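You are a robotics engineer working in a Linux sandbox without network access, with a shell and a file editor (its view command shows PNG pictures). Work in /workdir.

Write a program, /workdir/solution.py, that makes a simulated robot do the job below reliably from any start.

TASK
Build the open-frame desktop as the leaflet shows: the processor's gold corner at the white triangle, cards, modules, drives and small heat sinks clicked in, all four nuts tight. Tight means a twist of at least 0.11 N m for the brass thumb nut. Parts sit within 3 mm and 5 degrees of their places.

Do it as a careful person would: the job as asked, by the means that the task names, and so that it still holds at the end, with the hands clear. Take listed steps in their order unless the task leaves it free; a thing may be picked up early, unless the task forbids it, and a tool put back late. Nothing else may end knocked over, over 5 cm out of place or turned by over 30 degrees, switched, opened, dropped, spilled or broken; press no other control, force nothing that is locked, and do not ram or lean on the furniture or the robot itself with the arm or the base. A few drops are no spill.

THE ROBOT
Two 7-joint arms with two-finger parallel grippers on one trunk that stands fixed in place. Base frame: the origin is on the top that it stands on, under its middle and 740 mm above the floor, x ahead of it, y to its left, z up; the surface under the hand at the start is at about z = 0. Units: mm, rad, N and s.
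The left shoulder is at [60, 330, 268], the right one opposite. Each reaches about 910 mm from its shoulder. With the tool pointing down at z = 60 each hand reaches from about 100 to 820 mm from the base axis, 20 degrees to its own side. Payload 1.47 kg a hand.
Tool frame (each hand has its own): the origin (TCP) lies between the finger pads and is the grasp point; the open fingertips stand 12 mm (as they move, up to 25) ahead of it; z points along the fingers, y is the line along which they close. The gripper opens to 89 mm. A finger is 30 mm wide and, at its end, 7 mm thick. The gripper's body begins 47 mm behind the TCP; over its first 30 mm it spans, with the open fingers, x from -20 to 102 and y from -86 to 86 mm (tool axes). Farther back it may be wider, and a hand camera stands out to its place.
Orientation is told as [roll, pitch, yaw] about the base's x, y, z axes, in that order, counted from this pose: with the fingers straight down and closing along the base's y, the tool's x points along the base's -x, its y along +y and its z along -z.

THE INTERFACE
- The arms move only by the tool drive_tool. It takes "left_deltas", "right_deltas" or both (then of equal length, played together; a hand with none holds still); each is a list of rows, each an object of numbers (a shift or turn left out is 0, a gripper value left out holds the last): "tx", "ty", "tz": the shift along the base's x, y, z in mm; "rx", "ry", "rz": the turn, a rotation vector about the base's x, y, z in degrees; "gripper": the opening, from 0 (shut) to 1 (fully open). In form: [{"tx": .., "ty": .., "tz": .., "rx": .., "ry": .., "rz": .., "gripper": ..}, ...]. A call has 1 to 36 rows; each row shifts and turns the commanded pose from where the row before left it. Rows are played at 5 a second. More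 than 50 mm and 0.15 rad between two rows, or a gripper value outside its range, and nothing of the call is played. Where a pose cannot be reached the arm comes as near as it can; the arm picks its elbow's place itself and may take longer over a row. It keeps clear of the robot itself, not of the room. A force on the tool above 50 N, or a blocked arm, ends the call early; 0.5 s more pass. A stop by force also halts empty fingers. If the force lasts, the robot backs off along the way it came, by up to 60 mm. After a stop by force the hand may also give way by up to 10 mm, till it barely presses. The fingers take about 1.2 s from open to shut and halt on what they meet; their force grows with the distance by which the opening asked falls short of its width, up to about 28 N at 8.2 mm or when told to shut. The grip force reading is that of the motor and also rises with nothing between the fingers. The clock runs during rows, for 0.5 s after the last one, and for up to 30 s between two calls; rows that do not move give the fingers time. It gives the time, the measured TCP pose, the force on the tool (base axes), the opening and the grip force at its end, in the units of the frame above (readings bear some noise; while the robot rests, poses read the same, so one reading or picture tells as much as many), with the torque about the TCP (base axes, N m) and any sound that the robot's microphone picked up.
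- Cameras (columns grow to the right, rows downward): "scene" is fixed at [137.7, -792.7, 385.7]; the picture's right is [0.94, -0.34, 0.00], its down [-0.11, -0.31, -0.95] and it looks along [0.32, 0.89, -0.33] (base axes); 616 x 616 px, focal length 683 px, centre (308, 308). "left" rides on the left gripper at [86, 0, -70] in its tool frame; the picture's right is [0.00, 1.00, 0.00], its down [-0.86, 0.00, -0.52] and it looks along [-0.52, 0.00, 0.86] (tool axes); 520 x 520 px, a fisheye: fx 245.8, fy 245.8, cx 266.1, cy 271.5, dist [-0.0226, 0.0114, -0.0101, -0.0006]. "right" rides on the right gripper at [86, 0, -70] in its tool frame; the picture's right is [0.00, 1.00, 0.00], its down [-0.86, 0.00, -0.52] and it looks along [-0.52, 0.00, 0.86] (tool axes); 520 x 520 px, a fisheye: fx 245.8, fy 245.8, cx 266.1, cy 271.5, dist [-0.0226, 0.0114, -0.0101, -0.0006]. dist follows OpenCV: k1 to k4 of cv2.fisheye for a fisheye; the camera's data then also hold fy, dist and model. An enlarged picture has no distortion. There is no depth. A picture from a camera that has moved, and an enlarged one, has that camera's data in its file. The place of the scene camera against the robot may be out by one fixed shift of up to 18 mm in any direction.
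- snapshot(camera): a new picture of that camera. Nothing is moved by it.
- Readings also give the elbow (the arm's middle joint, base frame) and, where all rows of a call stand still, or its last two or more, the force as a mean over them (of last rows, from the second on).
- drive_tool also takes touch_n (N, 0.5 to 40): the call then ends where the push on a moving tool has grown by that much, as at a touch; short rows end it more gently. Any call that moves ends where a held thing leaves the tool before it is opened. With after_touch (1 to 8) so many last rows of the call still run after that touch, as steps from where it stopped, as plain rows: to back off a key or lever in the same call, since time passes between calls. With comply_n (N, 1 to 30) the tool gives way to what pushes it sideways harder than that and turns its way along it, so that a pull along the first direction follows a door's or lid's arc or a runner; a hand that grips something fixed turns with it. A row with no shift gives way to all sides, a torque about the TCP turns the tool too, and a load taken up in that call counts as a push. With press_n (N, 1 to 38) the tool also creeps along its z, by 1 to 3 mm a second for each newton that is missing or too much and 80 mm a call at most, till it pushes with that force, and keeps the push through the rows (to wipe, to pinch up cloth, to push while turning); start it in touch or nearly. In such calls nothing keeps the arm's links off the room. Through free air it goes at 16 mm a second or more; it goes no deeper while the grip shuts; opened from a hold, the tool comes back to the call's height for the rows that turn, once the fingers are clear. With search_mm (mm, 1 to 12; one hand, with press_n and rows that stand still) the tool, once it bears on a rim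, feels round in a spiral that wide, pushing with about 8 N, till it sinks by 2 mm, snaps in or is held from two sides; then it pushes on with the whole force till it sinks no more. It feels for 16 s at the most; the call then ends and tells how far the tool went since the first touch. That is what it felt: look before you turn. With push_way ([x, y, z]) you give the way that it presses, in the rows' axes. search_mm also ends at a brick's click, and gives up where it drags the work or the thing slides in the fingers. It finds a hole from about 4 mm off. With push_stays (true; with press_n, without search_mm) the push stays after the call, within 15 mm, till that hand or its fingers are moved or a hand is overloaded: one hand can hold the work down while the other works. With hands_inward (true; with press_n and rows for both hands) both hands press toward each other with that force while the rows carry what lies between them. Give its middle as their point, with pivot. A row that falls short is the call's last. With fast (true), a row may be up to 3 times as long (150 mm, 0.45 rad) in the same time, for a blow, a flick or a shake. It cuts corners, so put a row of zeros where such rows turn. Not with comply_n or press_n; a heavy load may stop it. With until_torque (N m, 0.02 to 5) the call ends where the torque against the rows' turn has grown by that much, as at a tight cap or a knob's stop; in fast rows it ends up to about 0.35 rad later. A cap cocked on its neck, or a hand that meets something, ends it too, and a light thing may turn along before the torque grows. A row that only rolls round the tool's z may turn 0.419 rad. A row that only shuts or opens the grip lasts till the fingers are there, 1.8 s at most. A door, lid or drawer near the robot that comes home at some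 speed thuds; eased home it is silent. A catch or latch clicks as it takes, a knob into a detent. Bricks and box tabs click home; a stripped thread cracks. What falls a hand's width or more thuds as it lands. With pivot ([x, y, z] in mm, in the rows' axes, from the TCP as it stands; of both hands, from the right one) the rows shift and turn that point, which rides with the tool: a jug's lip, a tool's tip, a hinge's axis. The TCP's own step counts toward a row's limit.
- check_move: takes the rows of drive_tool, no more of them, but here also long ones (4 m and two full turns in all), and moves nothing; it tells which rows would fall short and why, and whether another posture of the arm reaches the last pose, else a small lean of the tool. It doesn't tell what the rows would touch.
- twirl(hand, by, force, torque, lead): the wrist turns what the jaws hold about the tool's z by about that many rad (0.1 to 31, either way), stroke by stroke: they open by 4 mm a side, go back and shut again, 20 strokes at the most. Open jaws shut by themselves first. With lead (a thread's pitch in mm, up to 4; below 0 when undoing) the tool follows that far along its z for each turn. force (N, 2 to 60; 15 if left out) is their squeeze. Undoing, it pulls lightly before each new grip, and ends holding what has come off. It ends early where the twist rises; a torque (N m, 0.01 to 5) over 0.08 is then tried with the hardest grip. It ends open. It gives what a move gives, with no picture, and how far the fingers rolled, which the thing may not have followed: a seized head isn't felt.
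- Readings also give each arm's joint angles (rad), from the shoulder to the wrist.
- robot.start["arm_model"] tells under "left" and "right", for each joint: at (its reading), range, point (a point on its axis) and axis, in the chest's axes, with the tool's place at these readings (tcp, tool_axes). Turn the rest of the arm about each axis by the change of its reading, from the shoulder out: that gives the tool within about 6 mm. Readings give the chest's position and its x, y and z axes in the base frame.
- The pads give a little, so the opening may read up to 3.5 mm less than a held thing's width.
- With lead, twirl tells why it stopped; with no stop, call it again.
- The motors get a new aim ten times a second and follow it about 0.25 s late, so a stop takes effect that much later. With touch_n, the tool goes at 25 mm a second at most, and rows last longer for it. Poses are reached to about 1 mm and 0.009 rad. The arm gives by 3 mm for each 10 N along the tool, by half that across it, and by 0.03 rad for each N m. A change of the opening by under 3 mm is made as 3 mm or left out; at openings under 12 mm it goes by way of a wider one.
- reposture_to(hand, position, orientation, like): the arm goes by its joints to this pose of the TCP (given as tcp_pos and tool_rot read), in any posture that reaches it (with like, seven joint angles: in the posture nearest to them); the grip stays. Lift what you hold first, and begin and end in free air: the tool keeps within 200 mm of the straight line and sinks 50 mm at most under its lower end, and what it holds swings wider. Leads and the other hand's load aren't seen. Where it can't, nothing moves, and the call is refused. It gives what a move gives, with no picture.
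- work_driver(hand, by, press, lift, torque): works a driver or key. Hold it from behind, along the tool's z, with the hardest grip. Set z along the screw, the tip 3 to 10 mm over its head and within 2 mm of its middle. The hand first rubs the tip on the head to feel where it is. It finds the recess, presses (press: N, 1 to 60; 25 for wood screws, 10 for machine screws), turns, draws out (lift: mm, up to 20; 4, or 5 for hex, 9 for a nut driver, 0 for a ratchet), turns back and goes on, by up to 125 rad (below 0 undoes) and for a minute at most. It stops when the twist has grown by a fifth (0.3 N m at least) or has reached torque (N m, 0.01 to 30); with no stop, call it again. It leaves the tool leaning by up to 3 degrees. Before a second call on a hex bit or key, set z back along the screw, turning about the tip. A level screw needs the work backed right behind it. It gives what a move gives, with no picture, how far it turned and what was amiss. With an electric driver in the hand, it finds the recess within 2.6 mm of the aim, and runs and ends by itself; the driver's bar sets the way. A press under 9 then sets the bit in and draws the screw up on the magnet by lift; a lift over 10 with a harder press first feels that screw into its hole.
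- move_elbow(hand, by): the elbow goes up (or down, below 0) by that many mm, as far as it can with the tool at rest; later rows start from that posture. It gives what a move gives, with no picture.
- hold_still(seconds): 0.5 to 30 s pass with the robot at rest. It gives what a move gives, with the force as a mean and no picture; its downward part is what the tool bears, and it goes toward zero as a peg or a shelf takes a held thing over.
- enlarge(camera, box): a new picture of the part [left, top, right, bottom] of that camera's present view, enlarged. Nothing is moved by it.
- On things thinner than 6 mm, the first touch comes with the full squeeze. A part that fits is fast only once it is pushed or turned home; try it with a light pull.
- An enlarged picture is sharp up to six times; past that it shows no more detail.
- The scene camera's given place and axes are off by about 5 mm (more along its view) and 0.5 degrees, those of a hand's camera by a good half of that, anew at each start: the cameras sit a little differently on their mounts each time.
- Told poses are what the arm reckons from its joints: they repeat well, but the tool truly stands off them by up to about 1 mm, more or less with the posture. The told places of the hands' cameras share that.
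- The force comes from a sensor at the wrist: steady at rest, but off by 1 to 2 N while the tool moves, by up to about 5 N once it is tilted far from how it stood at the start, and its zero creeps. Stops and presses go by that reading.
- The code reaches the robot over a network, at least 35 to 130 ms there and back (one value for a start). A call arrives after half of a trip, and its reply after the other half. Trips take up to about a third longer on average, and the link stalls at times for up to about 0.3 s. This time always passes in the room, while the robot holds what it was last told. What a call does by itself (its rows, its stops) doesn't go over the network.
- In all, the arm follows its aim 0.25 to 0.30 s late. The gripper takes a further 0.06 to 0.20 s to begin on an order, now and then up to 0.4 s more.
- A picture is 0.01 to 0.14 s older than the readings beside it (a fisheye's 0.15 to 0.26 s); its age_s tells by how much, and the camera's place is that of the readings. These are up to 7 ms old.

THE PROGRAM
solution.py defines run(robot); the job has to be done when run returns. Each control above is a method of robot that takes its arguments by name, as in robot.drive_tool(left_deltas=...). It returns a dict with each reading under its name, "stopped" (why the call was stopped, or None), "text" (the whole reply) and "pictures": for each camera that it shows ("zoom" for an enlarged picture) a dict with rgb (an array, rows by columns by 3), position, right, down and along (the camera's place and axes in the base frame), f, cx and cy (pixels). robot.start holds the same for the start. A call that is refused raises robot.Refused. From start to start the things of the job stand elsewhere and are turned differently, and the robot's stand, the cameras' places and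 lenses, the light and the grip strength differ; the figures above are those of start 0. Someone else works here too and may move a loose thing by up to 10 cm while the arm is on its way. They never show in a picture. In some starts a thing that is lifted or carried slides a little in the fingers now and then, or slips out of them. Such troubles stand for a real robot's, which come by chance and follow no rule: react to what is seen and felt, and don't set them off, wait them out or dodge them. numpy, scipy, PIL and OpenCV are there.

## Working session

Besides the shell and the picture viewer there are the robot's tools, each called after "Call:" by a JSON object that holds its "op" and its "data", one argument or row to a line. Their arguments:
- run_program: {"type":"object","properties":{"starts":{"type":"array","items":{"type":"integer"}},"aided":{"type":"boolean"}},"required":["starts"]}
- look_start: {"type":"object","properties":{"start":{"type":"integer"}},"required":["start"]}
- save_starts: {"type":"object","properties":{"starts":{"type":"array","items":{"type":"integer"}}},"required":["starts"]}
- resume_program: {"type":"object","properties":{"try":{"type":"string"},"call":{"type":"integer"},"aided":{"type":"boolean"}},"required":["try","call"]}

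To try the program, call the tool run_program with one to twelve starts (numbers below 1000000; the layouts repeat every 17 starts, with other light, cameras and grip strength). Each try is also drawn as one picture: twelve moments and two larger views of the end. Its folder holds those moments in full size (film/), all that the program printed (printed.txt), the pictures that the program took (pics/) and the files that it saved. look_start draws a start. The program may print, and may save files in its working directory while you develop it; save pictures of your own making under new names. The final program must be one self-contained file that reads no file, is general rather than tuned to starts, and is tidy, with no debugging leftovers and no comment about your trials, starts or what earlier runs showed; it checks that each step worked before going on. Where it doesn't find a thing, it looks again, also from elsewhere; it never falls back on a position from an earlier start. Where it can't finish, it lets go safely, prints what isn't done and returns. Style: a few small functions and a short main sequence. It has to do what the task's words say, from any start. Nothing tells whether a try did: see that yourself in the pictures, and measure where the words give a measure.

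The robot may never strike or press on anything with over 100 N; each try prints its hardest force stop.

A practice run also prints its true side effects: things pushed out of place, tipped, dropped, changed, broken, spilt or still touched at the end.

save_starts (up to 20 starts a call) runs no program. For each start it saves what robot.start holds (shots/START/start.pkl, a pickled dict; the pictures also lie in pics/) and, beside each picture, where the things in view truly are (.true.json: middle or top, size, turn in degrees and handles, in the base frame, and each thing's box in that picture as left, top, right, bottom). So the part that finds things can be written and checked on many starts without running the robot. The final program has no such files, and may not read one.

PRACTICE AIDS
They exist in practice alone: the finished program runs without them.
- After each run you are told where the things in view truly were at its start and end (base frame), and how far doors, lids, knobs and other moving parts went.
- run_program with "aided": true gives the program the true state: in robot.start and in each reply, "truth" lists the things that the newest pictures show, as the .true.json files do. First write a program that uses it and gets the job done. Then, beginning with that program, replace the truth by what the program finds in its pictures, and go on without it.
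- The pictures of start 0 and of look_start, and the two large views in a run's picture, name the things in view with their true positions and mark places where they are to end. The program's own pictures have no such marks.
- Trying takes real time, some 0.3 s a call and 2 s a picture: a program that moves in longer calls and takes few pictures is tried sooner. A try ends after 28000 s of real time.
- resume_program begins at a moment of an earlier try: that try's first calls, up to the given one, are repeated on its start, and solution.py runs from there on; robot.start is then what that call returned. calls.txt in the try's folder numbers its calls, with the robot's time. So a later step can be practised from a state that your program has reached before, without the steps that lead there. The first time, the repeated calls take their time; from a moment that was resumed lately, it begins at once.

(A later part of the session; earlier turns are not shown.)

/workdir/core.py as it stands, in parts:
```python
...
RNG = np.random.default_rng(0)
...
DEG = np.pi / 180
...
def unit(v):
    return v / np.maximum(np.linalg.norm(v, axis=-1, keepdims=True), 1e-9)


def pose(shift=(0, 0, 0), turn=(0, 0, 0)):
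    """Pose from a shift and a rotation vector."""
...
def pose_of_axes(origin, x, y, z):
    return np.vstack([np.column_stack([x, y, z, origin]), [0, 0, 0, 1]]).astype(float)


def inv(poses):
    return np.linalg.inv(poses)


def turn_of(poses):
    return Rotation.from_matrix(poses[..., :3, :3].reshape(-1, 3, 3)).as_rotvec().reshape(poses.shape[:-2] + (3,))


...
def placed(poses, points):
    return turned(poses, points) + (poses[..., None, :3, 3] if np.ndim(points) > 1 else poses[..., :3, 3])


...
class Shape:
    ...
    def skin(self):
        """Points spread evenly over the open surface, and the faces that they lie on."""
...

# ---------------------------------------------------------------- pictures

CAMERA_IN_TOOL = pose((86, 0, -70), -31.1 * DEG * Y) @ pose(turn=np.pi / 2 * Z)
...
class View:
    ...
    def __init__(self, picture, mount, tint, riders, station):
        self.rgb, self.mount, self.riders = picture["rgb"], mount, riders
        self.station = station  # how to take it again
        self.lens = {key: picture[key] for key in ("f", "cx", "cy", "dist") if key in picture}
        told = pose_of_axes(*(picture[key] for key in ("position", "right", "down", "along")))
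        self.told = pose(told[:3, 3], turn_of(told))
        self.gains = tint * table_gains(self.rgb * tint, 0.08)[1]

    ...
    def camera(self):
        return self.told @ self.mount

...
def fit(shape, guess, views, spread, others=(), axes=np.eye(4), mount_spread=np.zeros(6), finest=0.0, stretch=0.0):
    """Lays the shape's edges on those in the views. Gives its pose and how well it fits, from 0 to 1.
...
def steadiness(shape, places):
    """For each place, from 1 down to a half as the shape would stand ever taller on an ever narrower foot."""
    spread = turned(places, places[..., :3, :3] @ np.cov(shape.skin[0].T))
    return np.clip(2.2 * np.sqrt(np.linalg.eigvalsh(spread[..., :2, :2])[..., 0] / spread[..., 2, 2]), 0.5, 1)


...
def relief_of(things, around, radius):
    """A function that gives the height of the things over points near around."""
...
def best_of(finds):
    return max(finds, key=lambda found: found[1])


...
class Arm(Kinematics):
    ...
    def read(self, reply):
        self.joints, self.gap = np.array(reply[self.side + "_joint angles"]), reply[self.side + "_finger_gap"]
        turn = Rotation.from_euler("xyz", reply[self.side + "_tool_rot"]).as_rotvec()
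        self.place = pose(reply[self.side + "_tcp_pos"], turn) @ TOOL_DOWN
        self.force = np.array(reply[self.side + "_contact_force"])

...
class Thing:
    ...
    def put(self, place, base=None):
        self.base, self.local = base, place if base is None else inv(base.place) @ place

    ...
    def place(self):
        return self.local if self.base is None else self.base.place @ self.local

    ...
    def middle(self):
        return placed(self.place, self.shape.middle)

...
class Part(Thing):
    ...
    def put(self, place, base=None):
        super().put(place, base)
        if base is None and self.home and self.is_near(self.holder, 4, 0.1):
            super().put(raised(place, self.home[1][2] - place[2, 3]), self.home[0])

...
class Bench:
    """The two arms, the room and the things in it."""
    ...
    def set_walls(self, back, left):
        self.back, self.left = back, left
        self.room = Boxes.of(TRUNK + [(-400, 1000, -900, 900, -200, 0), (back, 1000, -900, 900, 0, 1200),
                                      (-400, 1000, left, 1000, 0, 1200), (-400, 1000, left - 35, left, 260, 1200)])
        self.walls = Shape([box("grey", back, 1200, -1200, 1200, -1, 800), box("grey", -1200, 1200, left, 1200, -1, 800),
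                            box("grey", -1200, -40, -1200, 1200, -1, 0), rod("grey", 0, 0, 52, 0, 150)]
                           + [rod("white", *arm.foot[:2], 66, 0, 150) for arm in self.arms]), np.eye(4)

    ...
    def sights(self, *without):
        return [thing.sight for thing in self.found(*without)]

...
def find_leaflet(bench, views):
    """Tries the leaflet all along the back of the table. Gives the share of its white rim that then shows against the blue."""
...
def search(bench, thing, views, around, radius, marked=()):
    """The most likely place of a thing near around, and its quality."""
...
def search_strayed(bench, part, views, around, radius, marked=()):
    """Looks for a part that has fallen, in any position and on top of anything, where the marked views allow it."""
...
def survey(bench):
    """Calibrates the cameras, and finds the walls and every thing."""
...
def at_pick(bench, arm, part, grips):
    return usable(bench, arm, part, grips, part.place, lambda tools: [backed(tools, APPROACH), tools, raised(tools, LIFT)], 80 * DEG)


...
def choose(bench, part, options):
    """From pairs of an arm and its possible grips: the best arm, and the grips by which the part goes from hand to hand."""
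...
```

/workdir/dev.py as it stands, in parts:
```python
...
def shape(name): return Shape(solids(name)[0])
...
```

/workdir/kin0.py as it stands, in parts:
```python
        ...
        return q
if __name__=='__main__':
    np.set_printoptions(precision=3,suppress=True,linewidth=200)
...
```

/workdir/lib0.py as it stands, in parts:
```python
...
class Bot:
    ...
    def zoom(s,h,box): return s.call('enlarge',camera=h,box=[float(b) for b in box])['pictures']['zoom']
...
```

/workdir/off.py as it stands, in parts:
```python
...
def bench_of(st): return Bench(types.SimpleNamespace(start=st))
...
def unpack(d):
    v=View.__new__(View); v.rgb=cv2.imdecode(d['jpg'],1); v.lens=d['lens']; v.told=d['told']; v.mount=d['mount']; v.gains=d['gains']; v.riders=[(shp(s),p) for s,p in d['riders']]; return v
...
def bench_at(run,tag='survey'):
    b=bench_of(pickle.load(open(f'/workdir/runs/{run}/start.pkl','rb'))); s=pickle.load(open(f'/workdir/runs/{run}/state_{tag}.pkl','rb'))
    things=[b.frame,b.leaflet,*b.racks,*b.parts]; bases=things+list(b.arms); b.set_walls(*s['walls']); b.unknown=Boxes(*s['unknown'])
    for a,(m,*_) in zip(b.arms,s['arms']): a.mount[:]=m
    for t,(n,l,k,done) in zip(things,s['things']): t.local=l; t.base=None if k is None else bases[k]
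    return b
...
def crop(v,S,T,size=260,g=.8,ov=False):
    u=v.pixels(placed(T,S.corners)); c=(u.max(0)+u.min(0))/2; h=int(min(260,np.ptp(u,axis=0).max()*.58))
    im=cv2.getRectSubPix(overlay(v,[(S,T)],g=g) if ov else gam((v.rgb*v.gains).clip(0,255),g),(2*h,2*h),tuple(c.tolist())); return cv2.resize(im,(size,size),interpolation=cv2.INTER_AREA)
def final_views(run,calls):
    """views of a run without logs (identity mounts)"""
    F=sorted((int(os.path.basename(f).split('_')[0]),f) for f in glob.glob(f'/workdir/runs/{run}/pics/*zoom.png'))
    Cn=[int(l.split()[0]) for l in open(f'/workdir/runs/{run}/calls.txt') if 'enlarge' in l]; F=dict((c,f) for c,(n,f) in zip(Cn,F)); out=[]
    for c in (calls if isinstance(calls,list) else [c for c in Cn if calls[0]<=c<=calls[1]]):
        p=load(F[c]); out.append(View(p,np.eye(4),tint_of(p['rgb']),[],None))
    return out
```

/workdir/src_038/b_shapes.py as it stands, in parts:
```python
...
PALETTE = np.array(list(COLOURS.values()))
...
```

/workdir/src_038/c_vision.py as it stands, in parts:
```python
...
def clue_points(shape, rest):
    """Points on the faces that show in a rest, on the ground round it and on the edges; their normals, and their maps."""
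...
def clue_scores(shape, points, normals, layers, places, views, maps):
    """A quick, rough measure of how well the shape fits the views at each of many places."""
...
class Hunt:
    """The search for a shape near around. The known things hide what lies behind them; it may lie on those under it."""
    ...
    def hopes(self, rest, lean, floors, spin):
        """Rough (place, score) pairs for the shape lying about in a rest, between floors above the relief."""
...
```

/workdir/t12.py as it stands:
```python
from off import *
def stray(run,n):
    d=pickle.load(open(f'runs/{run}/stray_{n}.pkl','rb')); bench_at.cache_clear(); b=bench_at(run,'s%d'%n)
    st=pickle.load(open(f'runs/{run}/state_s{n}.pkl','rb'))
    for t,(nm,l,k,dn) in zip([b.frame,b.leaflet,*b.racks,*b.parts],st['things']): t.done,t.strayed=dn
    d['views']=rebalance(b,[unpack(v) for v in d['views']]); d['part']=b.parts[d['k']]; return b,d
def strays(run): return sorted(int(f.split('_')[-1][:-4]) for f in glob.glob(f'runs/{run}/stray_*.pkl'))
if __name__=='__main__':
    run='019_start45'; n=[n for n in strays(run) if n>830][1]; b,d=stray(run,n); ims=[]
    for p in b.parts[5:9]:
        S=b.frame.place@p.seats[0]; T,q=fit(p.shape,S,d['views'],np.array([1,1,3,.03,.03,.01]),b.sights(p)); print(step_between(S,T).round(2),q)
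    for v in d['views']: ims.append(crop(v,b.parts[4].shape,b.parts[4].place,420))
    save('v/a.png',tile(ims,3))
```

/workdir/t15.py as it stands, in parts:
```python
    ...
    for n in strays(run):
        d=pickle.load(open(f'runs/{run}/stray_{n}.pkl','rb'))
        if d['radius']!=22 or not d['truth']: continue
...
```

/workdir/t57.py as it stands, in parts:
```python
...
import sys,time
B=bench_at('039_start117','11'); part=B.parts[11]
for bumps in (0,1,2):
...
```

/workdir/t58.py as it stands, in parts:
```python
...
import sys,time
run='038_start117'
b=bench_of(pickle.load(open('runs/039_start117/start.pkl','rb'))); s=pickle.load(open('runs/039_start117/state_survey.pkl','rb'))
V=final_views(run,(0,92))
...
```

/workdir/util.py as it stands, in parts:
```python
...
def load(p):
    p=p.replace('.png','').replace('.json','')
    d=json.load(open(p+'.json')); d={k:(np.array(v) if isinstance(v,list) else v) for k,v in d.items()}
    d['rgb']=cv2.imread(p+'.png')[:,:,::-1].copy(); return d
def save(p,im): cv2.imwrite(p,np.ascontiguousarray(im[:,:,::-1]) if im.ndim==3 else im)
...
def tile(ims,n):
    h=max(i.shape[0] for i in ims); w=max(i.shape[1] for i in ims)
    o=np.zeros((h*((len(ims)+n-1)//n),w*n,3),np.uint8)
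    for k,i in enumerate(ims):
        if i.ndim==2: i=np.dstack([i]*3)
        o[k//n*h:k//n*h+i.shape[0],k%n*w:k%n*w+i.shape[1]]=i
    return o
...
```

```bash
cd /workdir; ls runs/038_start117/pics | head -8; cat > t59.py <<'E'
from off import *
import sys,time
run='038_start117'
st=pickle.load(open('runs/039_start117/start.pkl','rb'))
s=pickle.load(open('runs/039_start117/state_survey.pkl','rb'))
for seed in range(4):
    b=bench_of(st)
    for a,(m,*_) in zip(b.arms,s['arms']): a.mount[:]=m@pose(RNG.normal(0,.3,3)*(seed>0),RNG.normal(0,.001,3)*(seed>0))
    print(find_leaflet(b,[a.first_view for a in b.arms]),b.leaflet.place[:3,3].round(1),turn_of(b.leaflet.place).round(3))
B=bench_at('039_start117','11'); part=B.parts[11]; B.set_walls(714,595)
L=B.leaflet.place
for dy in (0,-20,-40,-60,-80,-100):
    B.leaflet.put(pose(dy*Y)@L); out=[]
    for p in B.parts[11:14]:
        picks=[(a,at_pick(B,a,p,p.grips)[0]) for a in B.arms]
        try: arm,ch=choose(B,p,picks); r=(arm.side[0],len(ch))
        except Trouble: r='-'
        out.append(([int(np.isfinite(g.costs).sum()) for a,g in picks],r))
    print(dy,out)
B.leaflet.put(L)
for pair in ([918,921],[924,927],[930,933]):
    V=final_views(run,pair)
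    for side in (0,1):
        for v in V: v.mount=B.arms[side].mount
        keep=part.local,part.base
        pl,q=search(B,part,V,part.middle,22); part.put(pl)
        picks=[(a,at_pick(B,a,part,part.grips)[0]) for a in B.arms]
        try: arm,ch=choose(B,part,picks); r=(arm.side[0],len(ch))
        except Trouble: r='-'
        print(pair,side,round(q,2),part.middle.round(1),placed(inv(part.holder),part.middle).round(1),part.base and part.base.name,[int(np.isfinite(g.costs).sum()) for a,g in picks],r)
        part.local,part.base=keep
E
timeout 550 python3 t59.py
```

```text
000_left.json
000_left.png
000_right.json
000_right.png
000_scene.json
000_scene.png
007_zoom.json
007_zoom.png
0.6323526725167805 [5.434e+02 1.521e+02 1.000e-01] [ 0.001 -0.    -0.012]
0.6274432451255666 [5.441e+02 1.525e+02 1.000e-01] [ 0.001 -0.    -0.012]
0.6259203508842766 [5.428e+02 1.520e+02 1.000e-01] [ 0.    -0.    -0.012]
0.6218377317993256 [5.429e+02 1.517e+02 1.000e-01] [ 0.   -0.   -0.01]
0 [([63, 87], ('l', 1)), ([238, 335], ('r', 1)), ([536, 659], ('l', 1))]
-20 [([59, 73], ('l', 1)), ([217, 314], ('r', 1)), ([532, 655], ('l', 1))]
-40 [([65, 65], ('l', 1)), ([159, 256], ('r', 1)), ([495, 618], ('l', 1))]
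-60 [([0, 0], '-'), ([152, 249], ('r', 1)), ([465, 558], ('l', 1))]
-80 [([0, 0], '-'), ([146, 243], ('r', 1)), ([411, 491], ('l', 1))]
-100 [([0, 0], '-'), ([96, 193], ('r', 1)), ([107, 155], ('r', 1))]
[918, 921] 0 0.43 [ 560.9 -134.4   17.9] [0.9 0.5 9.1] parts rack [48, 68] ('l', 1)
[918, 921] 1 0.36 [ 560.4 -134.2   17.9] [ 0.8 -0.   9.1] parts rack [48, 68] ('l', 1)
[924, 927] 0 0.4 [ 559.9 -131.6   17.9] [-1.8 -0.8  9.2] parts rack [48, 68] ('l', 1)
[924, 927] 1 0.4 [ 560.4 -133.5   17.9] [ 0.  -0.1  9.1] parts rack [48, 68] ('l', 1)
[930, 933] 0 0.28 [ 560.6 -131.8   17.9] [-1.6 -0.   9.1] parts rack [48, 68] ('l', 1)
[930, 933] 1 0.35 [ 560.2 -133.4   17.9] [ 0.  -0.3  9.2] parts rack [48, 68] ('l', 1)
```

```bash
cd /workdir; grep -n "RNG =" core.py; grep -n "def load" -A8 dev.py; cat > t60.py <<'E'
from off import *
import sys,time,copy
import core
run=sys.argv[1]; ref=sys.argv[2]
st=pickle.load(open(f'runs/{ref}/start.pkl','rb'))
for side in('left','right'): st['pictures'][side]=load(f'runs/{run}/pics/000_{side}.png')
F=[f for n,f in sorted((int(os.path.basename(f).split('_')[0]),f) for f in glob.glob(f'runs/{run}/pics/*zoom.png'))]
class Fake:
    class Refused(Exception): pass
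    def __init__(s): s.start=st; s.r={k:v for k,v in st.items() if k!='pictures'}; s.r['stopped']=None; s.k=0; s.n=0
    def reposture_to(s,hand,position,orientation,like):
        s.n+=1; s.r.update({hand+'_joint angles':like,hand+'_tcp_pos':position,hand+'_tool_rot':orientation}); return s.r
    def hold_still(s,seconds): s.n+=1; return s.r
    def enlarge(s,camera,box):
        s.n+=1; p=load(F[s.k]); s.k+=1; a=B.arms[camera=='right']
        print(s.n,camera[0],round(float(np.linalg.norm((a.place@CAMERA_IN_TOOL)[:3,3]-p['position']))),end=' | ',flush=True)
        return {'pictures':{'zoom':p}}
f0=core.find_leaflet
def fl(b,v): o=f0(b,v); print('\nLEAFLET',o,b.leaflet.place[:3,3].round(),turn_of(b.leaflet.place).round(3)); return o
core.find_leaflet=fl
if len(sys.argv)>3: RNG.random(int(sys.argv[3]))
B=Bench(Fake()); survey(B); print(B.back,B.left)
for p in [B.frame,B.leaflet,*B.racks,*B.parts]: print(p.name,p.middle.round(),p.place[2,:3].round(2))
E
(OMP_NUM_THREADS=1 OPENBLAS_NUM_THREADS=1 timeout 560 python3 t60.py 038_start117 039_start117 > o1.txt 2>&1 &  OMP_NUM_THREADS=1 OPENBLAS_NUM_THREADS=1 timeout 560 python3 t60.py 038_start117 039_start117 7 > o2.txt 2>&1; wait); cat o1.txt o2.txt
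```

```text
17:RNG = np.random.default_rng(0)
5 l 1 | 9 l 1 | 12 l 1 | 15 l 1 | 20 r 2 | 23 r 1 | 26 r 2 | 30 r 1 | 
LEAFLET 0.6338874055783473 [543. 152.   0.] [ 0.001 -0.    -0.012]
35 l 1 | 39 l 1 | 42 l 1 | 46 l 1 | 49 l 1 | 52 l 0 | 55 l 1 | 58 l 1 | 61 l 1 | 65 r 2 | 68 r 2 | 71 r 1 | 75 r 1 | 78 r 1 | 81 r 1 | 84 r 3 | 87 r 50 | 91 l 14 | 95 l 138 | 713.4041470156951 595.0
frame [370. 136.  26.] [-0.  0.  1.]
leaflet [618. 151. 131.] [0. 0. 1.]
parts rack [ 518. -226.   15.] [-0.  0.  1.]
card rack [340. 438.  23.] [ 0. -0.  1.]
processor [ 484. -162.   20.] [-0. -0.  1.]
chipset heat sink [ 277. -307.    7.] [ 0. -0.  1.]
regulator heat sink [ 354. -293.    8.] [-0.  1.  0.]
processor cooler [ 318. -105.   13.] [-0. -0.  1.]
cooler fan [ 172. -304.    7.] [0. 0. 1.]
thumb nut [183. -81.   5.] [ 0. -0.  1.]
thumb nut [131. -63.   6.] [-0.  0.  1.]
thumb nut [ 175. -181.    6.] [ 0. -0.  1.]
thumb nut [ 311. -208.    5.] [-0.  0.  1.]
memory stick [333. 369.  26.] [0.01 0.   1.  ]
memory stick [337. 412.  26.] [-0.  0.  1.]
coin cell [ 561. -134.   18.] [-0.    0.1   0.99]
power module [ 548. -223.   29.] [-0.  0.  1.]
flash module [ 557. -179.   30.] [-0. -0.  1.]
network card [297. 244.  37.] [-0.9   0.43 -0.04]
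graphics card [464. 460.  11.] [ 1.   -0.01 -0.05]
orange disk drive [ 511. -297.   61.] [ 0. -0.  1.]
teal disk drive [ 556. -301.   61.] [-0.  0.  1.]
purple disk drive [ 467. -293.   61.] [-0. -0.  1.]
5 l 1 | 9 l 1 | 12 l 1 | 15 l 1 | 20 r 2 | 23 r 1 | 26 r 2 | 30 r 1 | 
LEAFLET 0.6338602341915056 [543. 152.   0.] [ 0.001 -0.    -0.012]
35 l 1 | 39 l 1 | 42 l 1 | 46 l 1 | 49 l 1 | 52 l 0 | 55 l 1 | 58 l 1 | 61 l 1 | 65 r 2 | 68 r 2 | 71 r 1 | 75 r 1 | 78 r 1 | 81 r 1 | 84 r 2 | 87 r 121 | 91 l 8 | 94 l 187 | 713.4051739414718 595.0
frame [370. 136.  26.] [-0.  0.  1.]
leaflet [618. 151. 131.] [0. 0. 1.]
parts rack [ 518. -226.   15.] [-0.  0.  1.]
card rack [340. 438.  23.] [ 0. -0.  1.]
processor [ 484. -162.   20.] [-0. -0.  1.]
chipset heat sink [ 277. -307.    7.] [ 0. -0.  1.]
regulator heat sink [ 354. -293.    8.] [-0.  1.  0.]
processor cooler [ 318. -105.   13.] [-0. -0.  1.]
cooler fan [ 172. -304.    7.] [0. 0. 1.]
thumb nut [183. -81.   5.] [ 0. -0.  1.]
thumb nut [131. -63.   6.] [0. 0. 1.]
thumb nut [ 175. -181.    6.] [ 0. -0.  1.]
thumb nut [ 311. -208.    5.] [-0. -0.  1.]
memory stick [333. 369.  26.] [0.01 0.   1.  ]
memory stick [337. 412.  26.] [-0.  0.  1.]
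coin cell [ 561. -134.   18.] [-0.    0.1   0.99]
power module [ 548. -223.   29.] [-0.  0.  1.]
flash module [ 557. -179.   30.] [-0. -0.  1.]
network card [499.  66.  43.] [-0.04  0.01  1.  ]
graphics card [460. 482.  12.] [-0.97  0.03  0.24]
orange disk drive [ 511. -297.   61.] [ 0. -0.  1.]
teal disk drive [ 556. -301.   61.] [-0.  0.  1.]
purple disk drive [ 467. -293.   61.] [-0. -0.  1.]
```

```bash
cd /workdir; S=380 python3 pv.py 039_start117 1548,1551,1554,1605,1608,1611,1789,1792,1795,1921,1924,1982 4; sed -n '/^class Hunt/,/^def table_edge/p' src/c_vision.py
```

```text
12
class Hunt:
    """The search for a shape near around. The known things hide what lies behind them; it may lie on those under it."""

    def __init__(self, shape, views, around, radius, known=(), under=(), relief=flat, credit=lambda places: 1):
        self.shape, self.views, self.around, self.radius, self.others = shape, views, around, radius, [*known, *under]
        self.relief, self.credit = relief, credit
        self.maps = [clue_maps(view, shape, known, under) for view in views]
        hull = shape.corners[ConvexHull(shape.corners).vertices]
        self.feet = hull if relief is flat else np.vstack([hull, shape.skin[0][:50]])

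    def hopes(self, rest, lean, floors, spin):
        """Rough (place, score) pairs for the shape lying about in a rest, between floors above the relief."""
        shape, count = self.shape, int(np.clip(100 * self.radius, 9000, 24000))
        points, normals, layers = clue_points(shape, rest)
        middle = points[layers != 0].mean(0)

        def places_of(states):
            places = pose(states[:, :3] * [1, 1, 0], states[:, 3:] * [1, 1, 0]) @ pose(turn=states[:, 3:] * Z) @ rest @ pose(-middle)
            feet = placed(places, self.feet)
            places[:, 2, 3] += np.maximum((self.relief(feet) - feet[..., 2]).max(1) + np.clip(states[:, 2], *floors), -feet[..., 2].min(1))
            return places

        height = np.mean(floors) - turned(rest, self.feet - middle)[:, 2].min()
        states = np.c_[likely_spots(shape, layers, self.views, self.maps, lambda spots: self.relief(spots) + height, self.around, self.radius, count),
                       RNG.uniform((floors[0], -lean / 2, -lean / 2, -spin), (floors[1], lean / 2, lean / 2, spin), (count, 4))]
        jitter = np.array([shape.radius / 8, shape.radius / 8, np.ptp(floors) / 2, *[min(lean / 2, 0.3)] * 2, spin / 16])
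        for keep in (80, 50, 30, 20, 14, 10, 7):
            scores = clue_scores(shape, points, normals, layers, places_of(states), self.views, self.maps)
            best = peaks(states, scores, max(shape.radius / 3, self.radius / 40), 2 * keep)
            scores = scores[best] + self.credit(places_of(states[best])) - 1
            order = np.argsort(-scores)[:keep]
            scores, best = scores[order], states[best[order]]
            states = np.repeat(best, 50, 0)
            states += jitter * RNG.normal(size=states.shape) * RNG.random((len(states), 1)) * (np.arange(len(states)) % 50 > 0)[:, None]
            jitter *= 0.75
        return list(zip(places_of(best), scores))

    def fitted(self, place, spread):
        """The fit from a place. Its quality counts less where much of the shape would be hidden, or show only edge-on."""
        shape, views = self.shape, showing(self.views, placed(place, self.shape.middle))
        place, quality = fit(shape, place, views, np.array(spread), self.others, finest=0.35)
        shown = np.mean([view.sees(placed(place, shape.skin[0][:100]), self.others).mean() for view in views])
        bulk, sights = np.cov(shape.skin[0].T), unit(placed(inv(place), np.array([view.camera[:3, 3] for view in views])) - shape.middle)
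        broadside = np.sqrt(np.linalg.eigvalsh(bulk)[0] * (sights @ inv(bulk) * sights).sum(1).max())
        return place, quality * self.credit(place) * min(1, shown / 0.6) * np.clip(2 * broadside, 0.5, 1)

    def finds(self, rests, leans=(0,), floors=(0, 0), spin=np.pi):
        """(Pose, quality) pairs for the shape lying about in the rests, the best first."""
        spread = np.array([2.5, 2.5, 0.3 + np.ptp(floors) / 4, *[0.003 + min(max(leans) / 3, 0.12)] * 2, 0.06])
        hopes = [self.hopes(rest, lean, floors, spin) for rest in rests for lean in leans]
        further = sorted((hope for kind in hopes for hope in kind[1:]), key=lambda hope: -hope[1])
        finds = [self.fitted(place, spread) for place, _ in [kind[0] for kind in hopes] + further[:8]]
        for wider in (5, 3, 4, 2):
            finds.append(self.fitted(best_of(finds)[0], spread * [wider, wider, 1, 1, 1, wider ** 0.5]))
        return sorted(finds, key=lambda found: -found[1])


def peaks(states, scores, apart, count):
    """The best states that differ in place or turn."""
    best, scores = [], scores.copy()
    while len(best) < count and scores.max() > -99:
        best.append(scores.argmax())
        offsets = states - states[best[-1]]
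        scores[(np.hypot(*offsets.T[:2]) < apart) & (np.cos(offsets[:, 5]) > 0.85)] = -99
    return np.array(best)


def best_of(finds):
    return max(finds, key=lambda found: found[1])


def showing(views, point):
    """The few views that show a point best."""
    ranked = sorted(views, key=lambda view: np.abs(view.pixels(point) - len(view.rgb) / 2).max())
    return ranked[:1] + [view for view in ranked[1:3] if view.shows(point, 20)]


def table_edge(views, axis, start):
```

View /workdir/v/a.png

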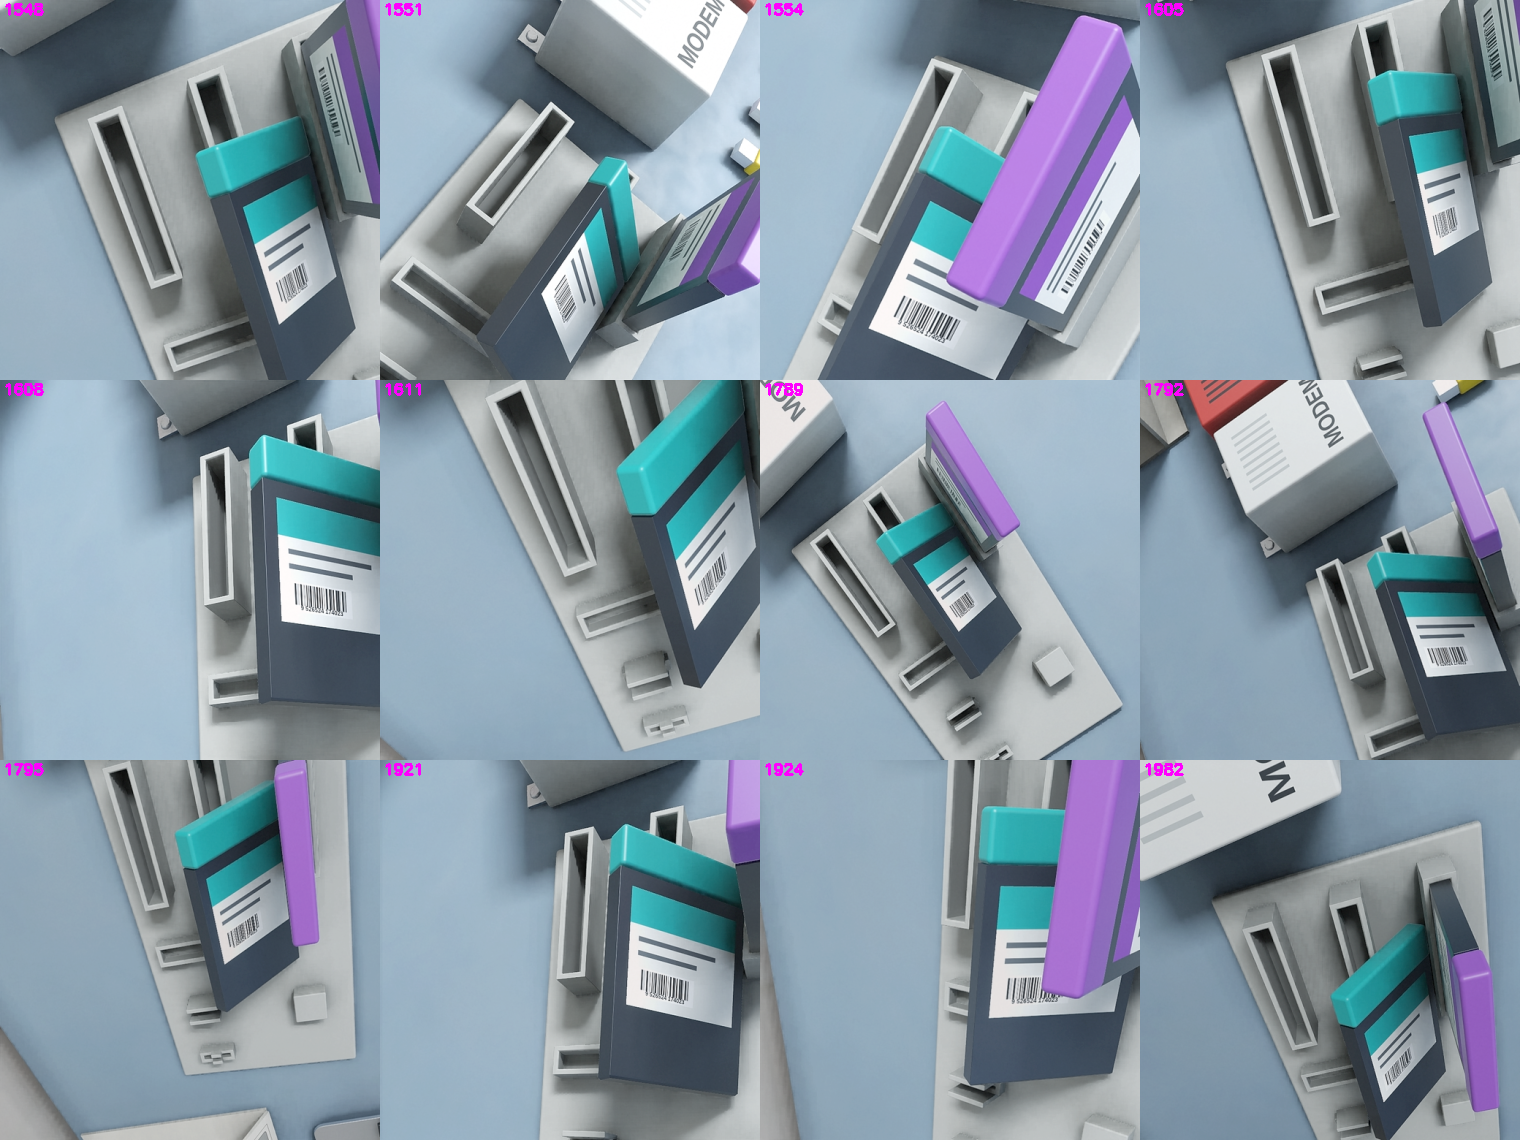

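```bash
cd /workdir; sed -n '/^def clue_maps/,/^class Hunt/p' src/c_vision.py; grep -n "def drive" -A12 src/f_models.py; grep -l "stray_" t*.py | tail -5; sed -n '/^def save_state/,$p' devlog.py
```

```text
def clue_maps(view, shape, known, under):
    """Half-size maps of how much each pixel speaks for the ground, for each of the shape's colours and, last, for an edge."""
    rgb = cv2.pyrDown(view.rgb).astype(np.float32) * view.gains
    (depth, taken), (ground_depth, ground) = view.layers(known), view.layers(under)
    taken, ground = (taken >= 0) & (depth <= ground_depth), ground.clip(0)
    slope = np.linalg.norm(np.concatenate(np.gradient(np.log(rgb + 40), axis=(0, 1)), 2), axis=2)
    bare = np.maximum(likeness(rgb, 0), likeness(rgb, ground)) ** 0.4 / (1 + (cv2.blur(slope, (3, 3)) / 0.12) ** 4)
    maps = np.zeros((len(PALETTE) + 1,) + rgb.shape[:2], np.float32)
    for colour in set(shape.colours):
        like = likeness(rgb, colour) ** 0.5
        maps[colour] = np.clip(np.log((like + 0.02) / (like.mean() + 0.05)), -1.5, 1.5) + 0.5 - bare
        maps[colour][cv2.dilate(np.uint8(ground == colour), np.ones((3, 3))) > 0] *= 0.3
    edges = slope ** 2 / (slope ** 2 + 0.15 ** 2)
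    maps[-1] = cv2.GaussianBlur(edges, (0, 0), 1) - 0.5 * cv2.GaussianBlur(edges, (0, 0), 6)
    maps = np.minimum(maps, maps * view.novelty)
    maps[0] = np.maximum(bare, 1 - view.novelty) - 0.8
    taken[[0, -1]] = taken[:, [0, -1]] = True
    maps[:, taken] = 0
    return maps


def clue_points(shape, rest):
    """Points on the faces that show in a rest, on the ground round it and on the edges; their normals, and their maps."""
    def open_above(points):
        above = placed(inv(rest), 1e4 * Z)
        return shape.cast(above, unit(points - above))[0] > np.linalg.norm(points - above, axis=1) - 1

    (points, faces), edges = shape.skin, RNG.permutation(shape.edges[0])[:400]
    odds = open_above(points + 2 * shape.normals[faces]) * (0.25 + turned(rest, shape.normals[faces])[:, 2].clip(0))
    odds /= np.sqrt(np.bincount(shape.colours[faces], odds) + 1)[shape.colours[faces]]
    shown, edges = RNG.choice(len(faces), 110, p=odds / odds.sum()), edges[open_above(edges)][:60]
    corners, outward = placed(rest, shape.corners), ring(0, 1, 32)
    sides = ConvexHull(corners[:, :2] - corners[:, :2].mean(0)).equations
    rates = outward[:, :2] @ sides[:, :2].T / (6 - sides[:, 2])
    halo = np.r_[corners[:, :2].mean(0), corners[:, 2].min()] + outward / rates.max(1)[:, None]
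    facing = unit(np.c_[sides[rates.argmax(1), :2], np.full(32, 0.2)])
    return (np.vstack([points[shown], placed(inv(rest), halo), edges]).astype(np.float32),
            np.vstack([shape.normals[faces[shown]], turned(inv(rest), facing)]),
            np.r_[shape.colours[faces[shown]], np.zeros(32, int), np.full(len(edges), -1)])


def clue_scores(shape, points, normals, layers, places, views, maps):
    """A quick, rough measure of how well the shape fits the views at each of many places."""
    scores, counts = np.zeros(len(places)), np.zeros(len(places))
    for view, layer_maps in zip(views, maps):
        shown = view.shows(placed(places, shape.middle), 20)
        in_camera = (inv(view.camera) @ places[shown]).astype(np.float32)
        pixels = np.clip(pixels_of(view.lens, placed(in_camera, points)) / 2 + 0.5, 0, layer_maps.shape[1] - 1).astype(int)
        clues = layer_maps[layers, pixels[..., 1], pixels[..., 0]]
        sight = np.einsum("nji,nj->ni", in_camera[:, :3, :3], unit(in_camera[:, :3, 3]))
        facing = np.maximum(0, -sight @ normals.T)
        for group, weight in ((np.flatnonzero(layers > 0), 1), (np.flatnonzero(layers == 0), 2)):
            scores[shown] += weight * (clues[:, group] * facing[:, group]).sum(1) / (facing[:, group].sum(1) + len(group) / 40)
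        scores[shown] += 3 * clues[:, layers < 0].mean(1)
        counts += shown
    return scores / (counts + 0.1)


def freshness(shape, places, views):
    """For each place, how much of the shape's edges would lie where the views that show it best have changed."""
    shares = np.full((len(views) + 1,) + places.shape[:-2], 0.15)
    points = placed(places, shape.edges[0][::1 + len(shape.edges[0]) // 80])
    for k, view in enumerate(views):
        columns, rows = np.moveaxis(np.clip(view.pixels(points) / 2, 0, len(view.novelty) - 1).astype(int), -1, 0)
        shares[k] = (view.novelty[rows, columns] * view.shows(points)).mean(-1)
    return np.sort(shares, 0)[-2:].mean(0)


def steadiness(shape, places):
    """For each place, from 1 down to a half as the shape would stand ever taller on an ever narrower foot."""
    spread = turned(places, places[..., :3, :3] @ np.cov(shape.skin[0].T))
    return np.clip(2.2 * np.sqrt(np.linalg.eigvalsh(spread[..., :2, :2])[..., 0] / spread[..., 2, 2]), 0.5, 1)


def likely_spots(shape, layers, views, maps, height, around, radius, count):
    """Many spots near around, most of them where the views show the shape's colours and edges at the height for that spot."""
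    shares = np.r_[np.bincount(layers[layers > 0], minlength=len(PALETTE)) / (layers > 0).sum(), 2]
    spots = RNG.uniform(-radius, radius, (5 * count, 2)) + around[:2]
    spots, odds = np.c_[spots, height(spots)], np.full(len(spots), 1e-6)
    for view, layer_maps in zip(views, maps):
        size = 1 + shape.radius * view.lens["f"] / view.camera[2, 3] / 6
        likely = cv2.GaussianBlur(np.maximum(np.tensordot(shares, np.maximum(layer_maps, -0.3), 1), 0), (0, 0), size)
        shown = view.shows(spots)
        columns, rows = (view.pixels(spots[shown]) / 2).astype(int).T
        odds[shown] = np.maximum(odds[shown], likely[rows, columns] ** 2)
    return spots[RNG.choice(len(spots), count, p=odds / odds.sum()), :2]


def relief_of(things, around, radius):
    """A function that gives the height of the things over points near around."""
    steps, eye = np.arange(-radius, radius, 3.0), np.r_[around[:2], 1e5]
    sight = np.stack(np.meshgrid(steps, steps, -eye[2], indexing="ij"), -1).reshape(-1, 3)
    depths = np.min([shape.cast(placed(inv(place), eye), unit(sight) @ place[:3, :3])[0] for shape, place in things], 0)
    heights = np.maximum(0, np.linalg.norm(sight, axis=1) - depths).reshape(len(steps), -1)

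    def relief(points):
        cells = np.clip((points[..., :2] - around[:2] + radius) / 3 + 0.5, 0, len(steps) - 1).astype(int)
        return heights[cells[..., 0], cells[..., 1]]
    return relief


def settled(shape, place, relief):
    """The nearest pose in which the shape lies level on one of its sides, on what is under it."""
    corners = np.vstack([rings.reshape(-1, 3) for rings in massive(shape.solids)])
    sides = ConvexHull(corners).equations
    normals, heights = turned(place, sides[:, :3]), -sides @ np.r_[shape.skin[0].mean(0), 1]
    down = normals[np.argmin(heights + 1e3 * np.maximum(0, 0.95 + normals[:, 2]))]
    place = nudged(place @ pose(shape.middle), np.r_[0, 0, 0, np.cross(Z, down)]) @ pose(-shape.middle)
    feet = placed(place, corners)
    return raised(place, np.median(relief(feet)) - feet[:, 2].min())


def flat(points):
    return np.zeros(points.shape[:-1])


class Hunt:
101:def drive(colour):
102-    return [block("dark", 0, 0, 70, 9.6, 0, 91), block("white", 0, 0, 59, 9.8, 31, 67), block(colour, 0, 0, 59, 9.8, 67, 82),
103-            prism(colour, DRIVE_CAP, -5.8, 5.8, 1)]
104-#>
t12.py
t13.py
t15.py
def save_state(b,tag):
    things=[b.frame,b.leaflet,*b.racks,*b.parts]; bases=things+list(b.arms)
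    pickle.dump(dict(n=N[0],walls=(b.back,b.left),unknown=(b.unknown.poses,b.unknown.half,b.unknown.radius),arms=[(a.mount,a.tint,a.aim,a.first_view.lens) for a in b.arms],
      things=[(t.name,t.local,bases.index(t.base) if t.base else None,(getattr(t,'done',False),getattr(t,'strayed',False))) for t in things]),open('state_%s.pkl'%tag,'wb')); log('STATE',tag,'call',N[0],'real %.0f'%(time.time()-T0),'cpu %.0f'%time.process_time())
def load_state(G,b,path):
    s=pickle.load(open(path,'rb')); things=[b.frame,b.leaflet,*b.racks,*b.parts]; bases=things+list(b.arms); N[0]=s['n']
    b.set_walls(*s['walls']); b.unknown=G['Boxes'](*s['unknown'])
    for a,(m,g,aim,_) in zip(b.arms,s['arms']): a.mount[:]=m; a.aim=aim
    for t,(n,l,k,done) in zip(things,s['things']): t.local=l; t.base=None if k is None else bases[k]; t.done,t.strayed=done
def resume(G,robot,run,tag):
    s=int(run.split('start')[1]); st=pickle.load(open(f'/workdir/shots/{s%17}/start.pkl','rb')) if not os.path.exists(f'/workdir/runs/{run}/start.pkl') else pickle.load(open(f'/workdir/runs/{run}/start.pkl','rb'))
    now=robot.start; robot.start=st; b=G['Bench'](robot); pickle.dump(st,open('start.pkl','wb'))
    rep=robot._r.hold_still(seconds=0.5) 
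    for a in b.arms: a.read(rep)
    log('resumed',[r(a.joints,2) for a in b.arms])
    load_state(G,b,f'/workdir/runs/{run}/state_{tag}.pkl'); N[0]+=1
    return b
def pack(v): return dict(jpg=cv2.imencode('.png',v.rgb)[1],lens=v.lens,told=v.told,mount=v.mount.copy(),gains=v.gains,riders=[(s.solids,p) for s,p in v.riders])
def save_views(views,name): pickle.dump([pack(v) for v in views],open(name,'wb'))
def final(spy):
    b=BENCH[0]; N0=N[0]
    if b is None or not TRUTH: return
    CAP[0]=1e9
    try: b.look(b.frame.outline(),420)
    except Exception: pass
    spy.snapshot(camera='scene'); out=[]; fy=truths('computer frame')[-1][1]['yaw']
    for name,L in TRUTH.items():
        for t in {tuple(t['centre']):t for n,t in L if n==L[-1][0]}.values():
            dy=(t['yaw']-fy+45)%90-45
            if np.linalg.norm(np.array(t['centre'])[:2]-b.frame.middle[:2])<200 and (t['tilt']>1 or abs(dy)>1.5): out.append('%s t%d y%d'%(name.split()[0][:6],t['tilt'],dy))
    print('ASKEW',*out); log('ASKEW',*out)
```

```bash
cd /workdir; cat t15.py; cat > t61.py <<'E'
from off import *
import sys,time
run='039_start117'
def case(n):
    bench_at.cache_clear(); B=bench_at(run,'s%d'%n); d=pickle.load(open(f'runs/{run}/stray_{n}.pkl','rb')); part=B.parts[d['k']]; part.strayed=True
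    V=[unpack(v) for v in d['views']]; return B,part,V,d
if __name__=='__main__':
    B,part,V,d=case(1795); others=B.sights(part)
    best=[]
    for roll in (25,35,45,55):
        zax=unit(np.array([-0.087,-0.996,0])); xax=np.cos(roll*DEG)*np.array([.996,-.087,0])+np.sin(roll*DEG)*Z
        T=pose_of_axes(np.zeros(3),xax,np.cross(zax,xax),zax); T=pose(np.array([504,-255,37.]))@T@pose(-part.shape.middle)
        best.append(fit(part.shape,T,V,np.array([3,3,3,.1,.1,.1]),others,finest=.35)); print(roll,best[-1][1],placed(best[-1][0],part.shape.middle).round(),best[-1][0][2,:3].round(2))
    T=best_of(best)[0]; np.save('/tmp/T.npy',T)
    relief=relief_of(others,np.array([504,-255.]),150); sh=part.shape
    feet=placed(T,np.vstack([sh.corners[ConvexHull(sh.corners).vertices],sh.skin[0][:50]])); print('relief-foot',np.sort(relief(feet)-feet[:,2])[-8:].round(),'steady',steadiness(sh,T))
    part.put(T)
    for a in B.arms: print(np.isfinite(at_pick(B,a,part,part.grips)[0].costs).sum())
    save('v/a.png',tile([crop(v,sh,T,400,ov=True) for v in V],3))
E
python3 t61.py
```

```text
from t12 import *
import time,sys
# stored close-ups whose old find was right: does the new search agree?
cases=[]
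for run in sorted(glob.glob('runs/019*')):
    run=run[5:]
    for n in strays(run):
        d=pickle.load(open(f'runs/{run}/stray_{n}.pkl','rb'))
        if d['radius']!=22 or not d['truth']: continue
        c=np.array(d['truth'][-1][1]['centre'])
        if np.linalg.norm(c[:2]-d['around'][:2])<25 and d['truth'][-1][0]>n-12 and d['k'] not in (5,6,7,8): cases.append((run,n,d['k']))
seen=set(); cases=[c for c in cases if (c[0],c[2]) not in seen and not seen.add((c[0],c[2]))]
print(len(cases))
for run,n,k in cases[int(sys.argv[1])::2]:
    b,d=stray(run,n); p=d['part']; t=d['truth'][-1][1]; t0=time.time()
    T,q=search_strayed(b,p,d['views'],d['around'],22)
    f=lambda T:'%s t%.0f'%((placed(T,p.shape.middle)-t['centre']).round(1),np.degrees(np.arccos(T[2,2].clip(-1,1))))
    print(run[-2:],n,p.name[:9],'z%d tilt'%t['centre'][2],t['tilt'],'| old q%.2f'%d['out'][1],f(d['out'][0]),'| new q%.2f'%q,f(T),'%.0fs'%(time.time()-t0),flush=True)
25 0.1285586009607567 [ 499. -253.   38.] [0.27 0.96 0.01]
35 0.30172753535769153 [ 504. -253.   37.] [0.77 0.63 0.03]
45 0.3013978665930766 [ 505. -253.   37.] [0.78 0.63 0.03]
55 0.30104680093859437 [ 505. -253.   37.] [0.78 0.63 0.03]
relief-foot [-1. -0. -0.  1.  1.  1.  1.  4.] steady 1.0
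0
0
```

View /workdir/v/a.png

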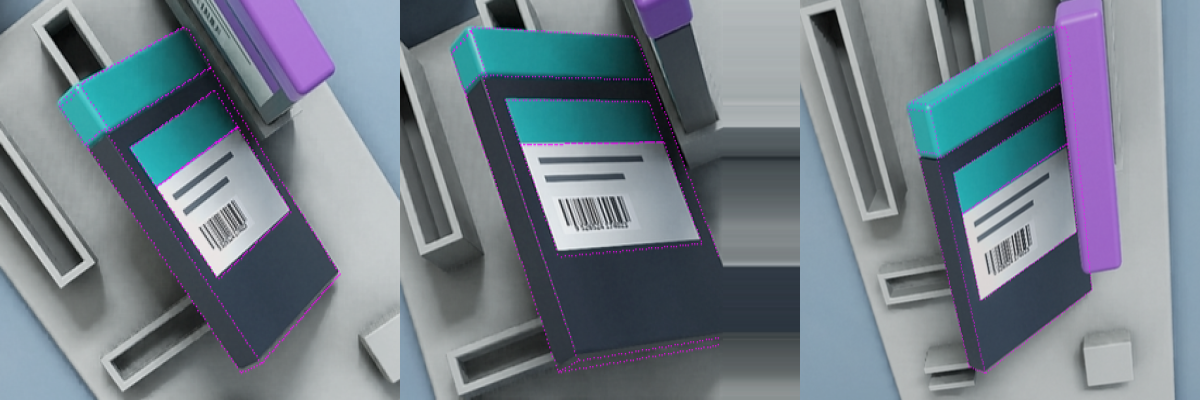

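```bash
cd /workdir; cat > t62.py <<'E'
from t61 import *
T=np.load('/tmp/T.npy')
for n in (1554,1611,1738,1795,1924,1982)[int(sys.argv[1])::2]:
    B,part,V,d=case(n); part.left_at=None; out=[]
    for radius in (70,):
      for rep in range(2):
        t=time.time(); P,q=search_strayed(B,part,V,d['around'],radius); out.append((radius,round(q,2),placed(P,part.shape.middle).round().tolist(),P[2,:3].round(1).tolist(),round(time.time()-t)))
    print(n,d['around'].round(),out,flush=True)
if sys.argv[1]=='0':
    part.put(T); B.parts[18].put(B.frame.place@B.parts[18].seat,B.frame)
    print([int(np.isfinite(at_pick(B,a,part,part.grips)[0].costs).sum()) for a in B.arms])
E
export OMP_NUM_THREADS=1 OPENBLAS_NUM_THREADS=1; (python3 t62.py 0 > o1.txt 2>&1 & python3 t62.py 1 > o2.txt 2>&1; wait); cat o1.txt o2.txt
```

```text
1554 [ 537. -295.   38.] [(70, np.float64(0.13), [588.0, -357.0, 40.0], [-0.5, -0.7, -0.5], 10), (70, np.float64(0.19), [529.0, -357.0, 108.0], [-0.7, 0.3, 0.7], 12)]
1738 [ 566. -301.   13.] [(70, np.float64(0.11), [595.0, -201.0, 74.0], [0.9, 0.2, -0.2], 12), (70, np.float64(0.1), [593.0, -203.0, 35.0], [-0.2, 1.0, 0.0], 14)]
1924 [ 559. -252.   40.] [(70, np.float64(0.07), [544.0, -293.0, 49.0], [-0.8, 0.5, 0.3], 19), (70, np.float64(0.14), [495.0, -222.0, 108.0], [0.6, 0.7, -0.3], 15)]
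[0, 0]
1611 [ 566. -264.   31.] [(70, np.float64(0.1), [554.0, -296.0, 28.0], [0.0, -0.4, -0.9], 14), (70, np.float64(0.09), [493.0, -253.0, 78.0], [-0.5, 0.3, 0.8], 14)]
1795 [ 523. -268.  132.] [(70, np.float64(0.09), [555.0, -263.0, 42.0], [-0.8, -0.6, 0.1], 16), (70, np.float64(0.07), [553.0, -299.0, 39.0], [-0.0, 0.3, -1.0], 21)]
1982 [ 517. -310.   52.] [(70, np.float64(0.07), [471.0, -358.0, 135.0], [-0.5, -0.7, -0.6], 14), (70, np.float64(0.11), [471.0, -373.0, 112.0], [-0.7, 0.7, -0.2], 11)]
```

```bash
cd /workdir; cat > t63.py <<'E'
from t61 import *
T=np.load('/tmp/T.npy'); ims=[]
for n in (1795,1982):
    B,part,V,d=case(n); sh=part.shape; under=B.sights(part); relief=relief_of(under,d['around'],70+2*sh.radius)
    h=Hunt(sh,V,d['around'],70,[B.walls],under,relief)
    for rest in part.rests:
        pts,nr,ly=clue_points(sh,rest)
        sc=clue_scores(sh,pts,nr,ly,np.array([T,T@pose(turn=np.pi*Z)]),V,h.maps)
        print(n,rest[2,:3].round(),'truth',sc.round(2),[ (round(float(s),2),placed(p,sh.middle).round().tolist()) for lean in (.3,1.6) for p,s in h.hopes(rest,lean,(-min(sh.radius/3,20),6),np.pi)[:1]])
    for v,m in list(zip(V,h.maps))[:2]:
        ims.append(cv2.resize((v.rgb*v.gains).clip(0,255).astype(np.uint8),(250,250)))
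        for c in [0,*sorted(set(sh.colours)),-1]: ims.append(cv2.resize(np.repeat(((m[c]+2)*63).clip(0,255).astype(np.uint8)[...,None],3,2),(250,250)))
print([list(PALETTE)[c] if isinstance(PALETTE,dict) else c for c in sorted(set(sh.colours))])
save('v/a.png',tile(ims,6))
E
python3 t63.py; sed -n 1,60p src/b_shapes.py | grep -n -i "teal\|dark\|def likeness" ; grep -n "def likeness" -B12 -A12 src/c_vision.py
```

```text
1795 [0. 0. 1.] truth [0.82 0.98] [(1.11, [466.0, -329.0, 140.0]), (1.9, [549.0, -262.0, 56.0])]
1795 [-1.  0.  0.] truth [-0.22  0.93] [(0.9, [527.0, -267.0, 44.0]), (1.26, [562.0, -299.0, 33.0])]
1795 [0. 1. 0.] truth [1.22 0.25] [(0.63, [544.0, -279.0, 31.0]), (1.02, [558.0, -284.0, 54.0])]
1795 [ 0.  0. -1.] truth [0.34 0.52] [(1.09, [557.0, -258.0, 54.0]), (1.05, [558.0, -263.0, 51.0])]
1982 [0. 0. 1.] truth [1.91 1.85] [(0.65, [487.0, -341.0, 63.0]), (1.72, [552.0, -231.0, 87.0])]
1982 [-1.  0.  0.] truth [0.13 0.19] [(0.9, [519.0, -345.0, 36.0]), (0.98, [557.0, -253.0, 55.0])]
1982 [0. 1. 0.] truth [ 0.7  -0.02] [(0.52, [543.0, -284.0, 19.0]), (0.71, [558.0, -257.0, 45.0])]
1982 [ 0.  0. -1.] truth [ 0.03 -0.06] [(0.8, [563.0, -252.0, 88.0]), (0.92, [538.0, -310.0, 52.0])]
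[np.int64(3), np.int64(4), np.int64(12)]
5:           "white": (180, 185, 186, 0.08, 0.42), "dark": (48, 56, 64, 0.07, 0.5), "green": (34, 86, 54, 0.17, 0.42),
8:           "teal": (42, 160, 165, 0.2, 0.45), "purple": (125, 70, 178, 0.18, 0.45), "steel": (85, 95, 104, 0.08, 0.9),
12-        flat = unit(points[..., :2]) * angle * np.polyval(np.r_[lens["dist"][::-1], 1], angle ** 2)
13-    else:
14-        flat = points[..., :2] / np.maximum(points[..., 2:], 1e-3)
15-    return flat * lens["f"] + [lens["cx"] - 0.5, lens["cy"] - 0.5]
16-
17-
18-def tones(rgb):
19-    """Two measures of hue and one of brightness."""
20-    red, green, blue = np.moveaxis(np.log(np.maximum(rgb, 0) + 18), -1, 0)
21-    return np.stack([red - green, blue - green, (red + green + blue) / 3], -1)
22-
23-
24:def likeness(rgb, colours):
25-    """How like the palette's colours the given ones are, from 0 to 1."""
26-    seen, palette = tones(rgb), PALETTE[colours]
27-    offset = seen - tones(palette[..., :3] * (rgb.sum(-1) / palette[..., :3].sum(-1))[..., None])
28-    offset[..., 2] = seen[..., 2] - tones(palette[..., :3])[..., 2]
29-    return np.exp(-((offset / palette[..., [3, 3, 4]]) ** 2).sum(-1) / 2)
30-
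31-
32-def table_gains(rgb, slack):
33-    """The gains of red, green and blue that bring the table, where it shows, to its colour."""
34-    small = cv2.resize(rgb.astype(np.float32), (52, 52), interpolation=cv2.INTER_AREA).reshape(-1, 3)
35-    off_hue = np.linalg.norm((tones(small) - tones(PALETTE[0, :3]))[:, :2], axis=1)
36-    table = small[(off_hue < slack) & (small.min(1) > 35) & (small.max(1) < 250)]
```

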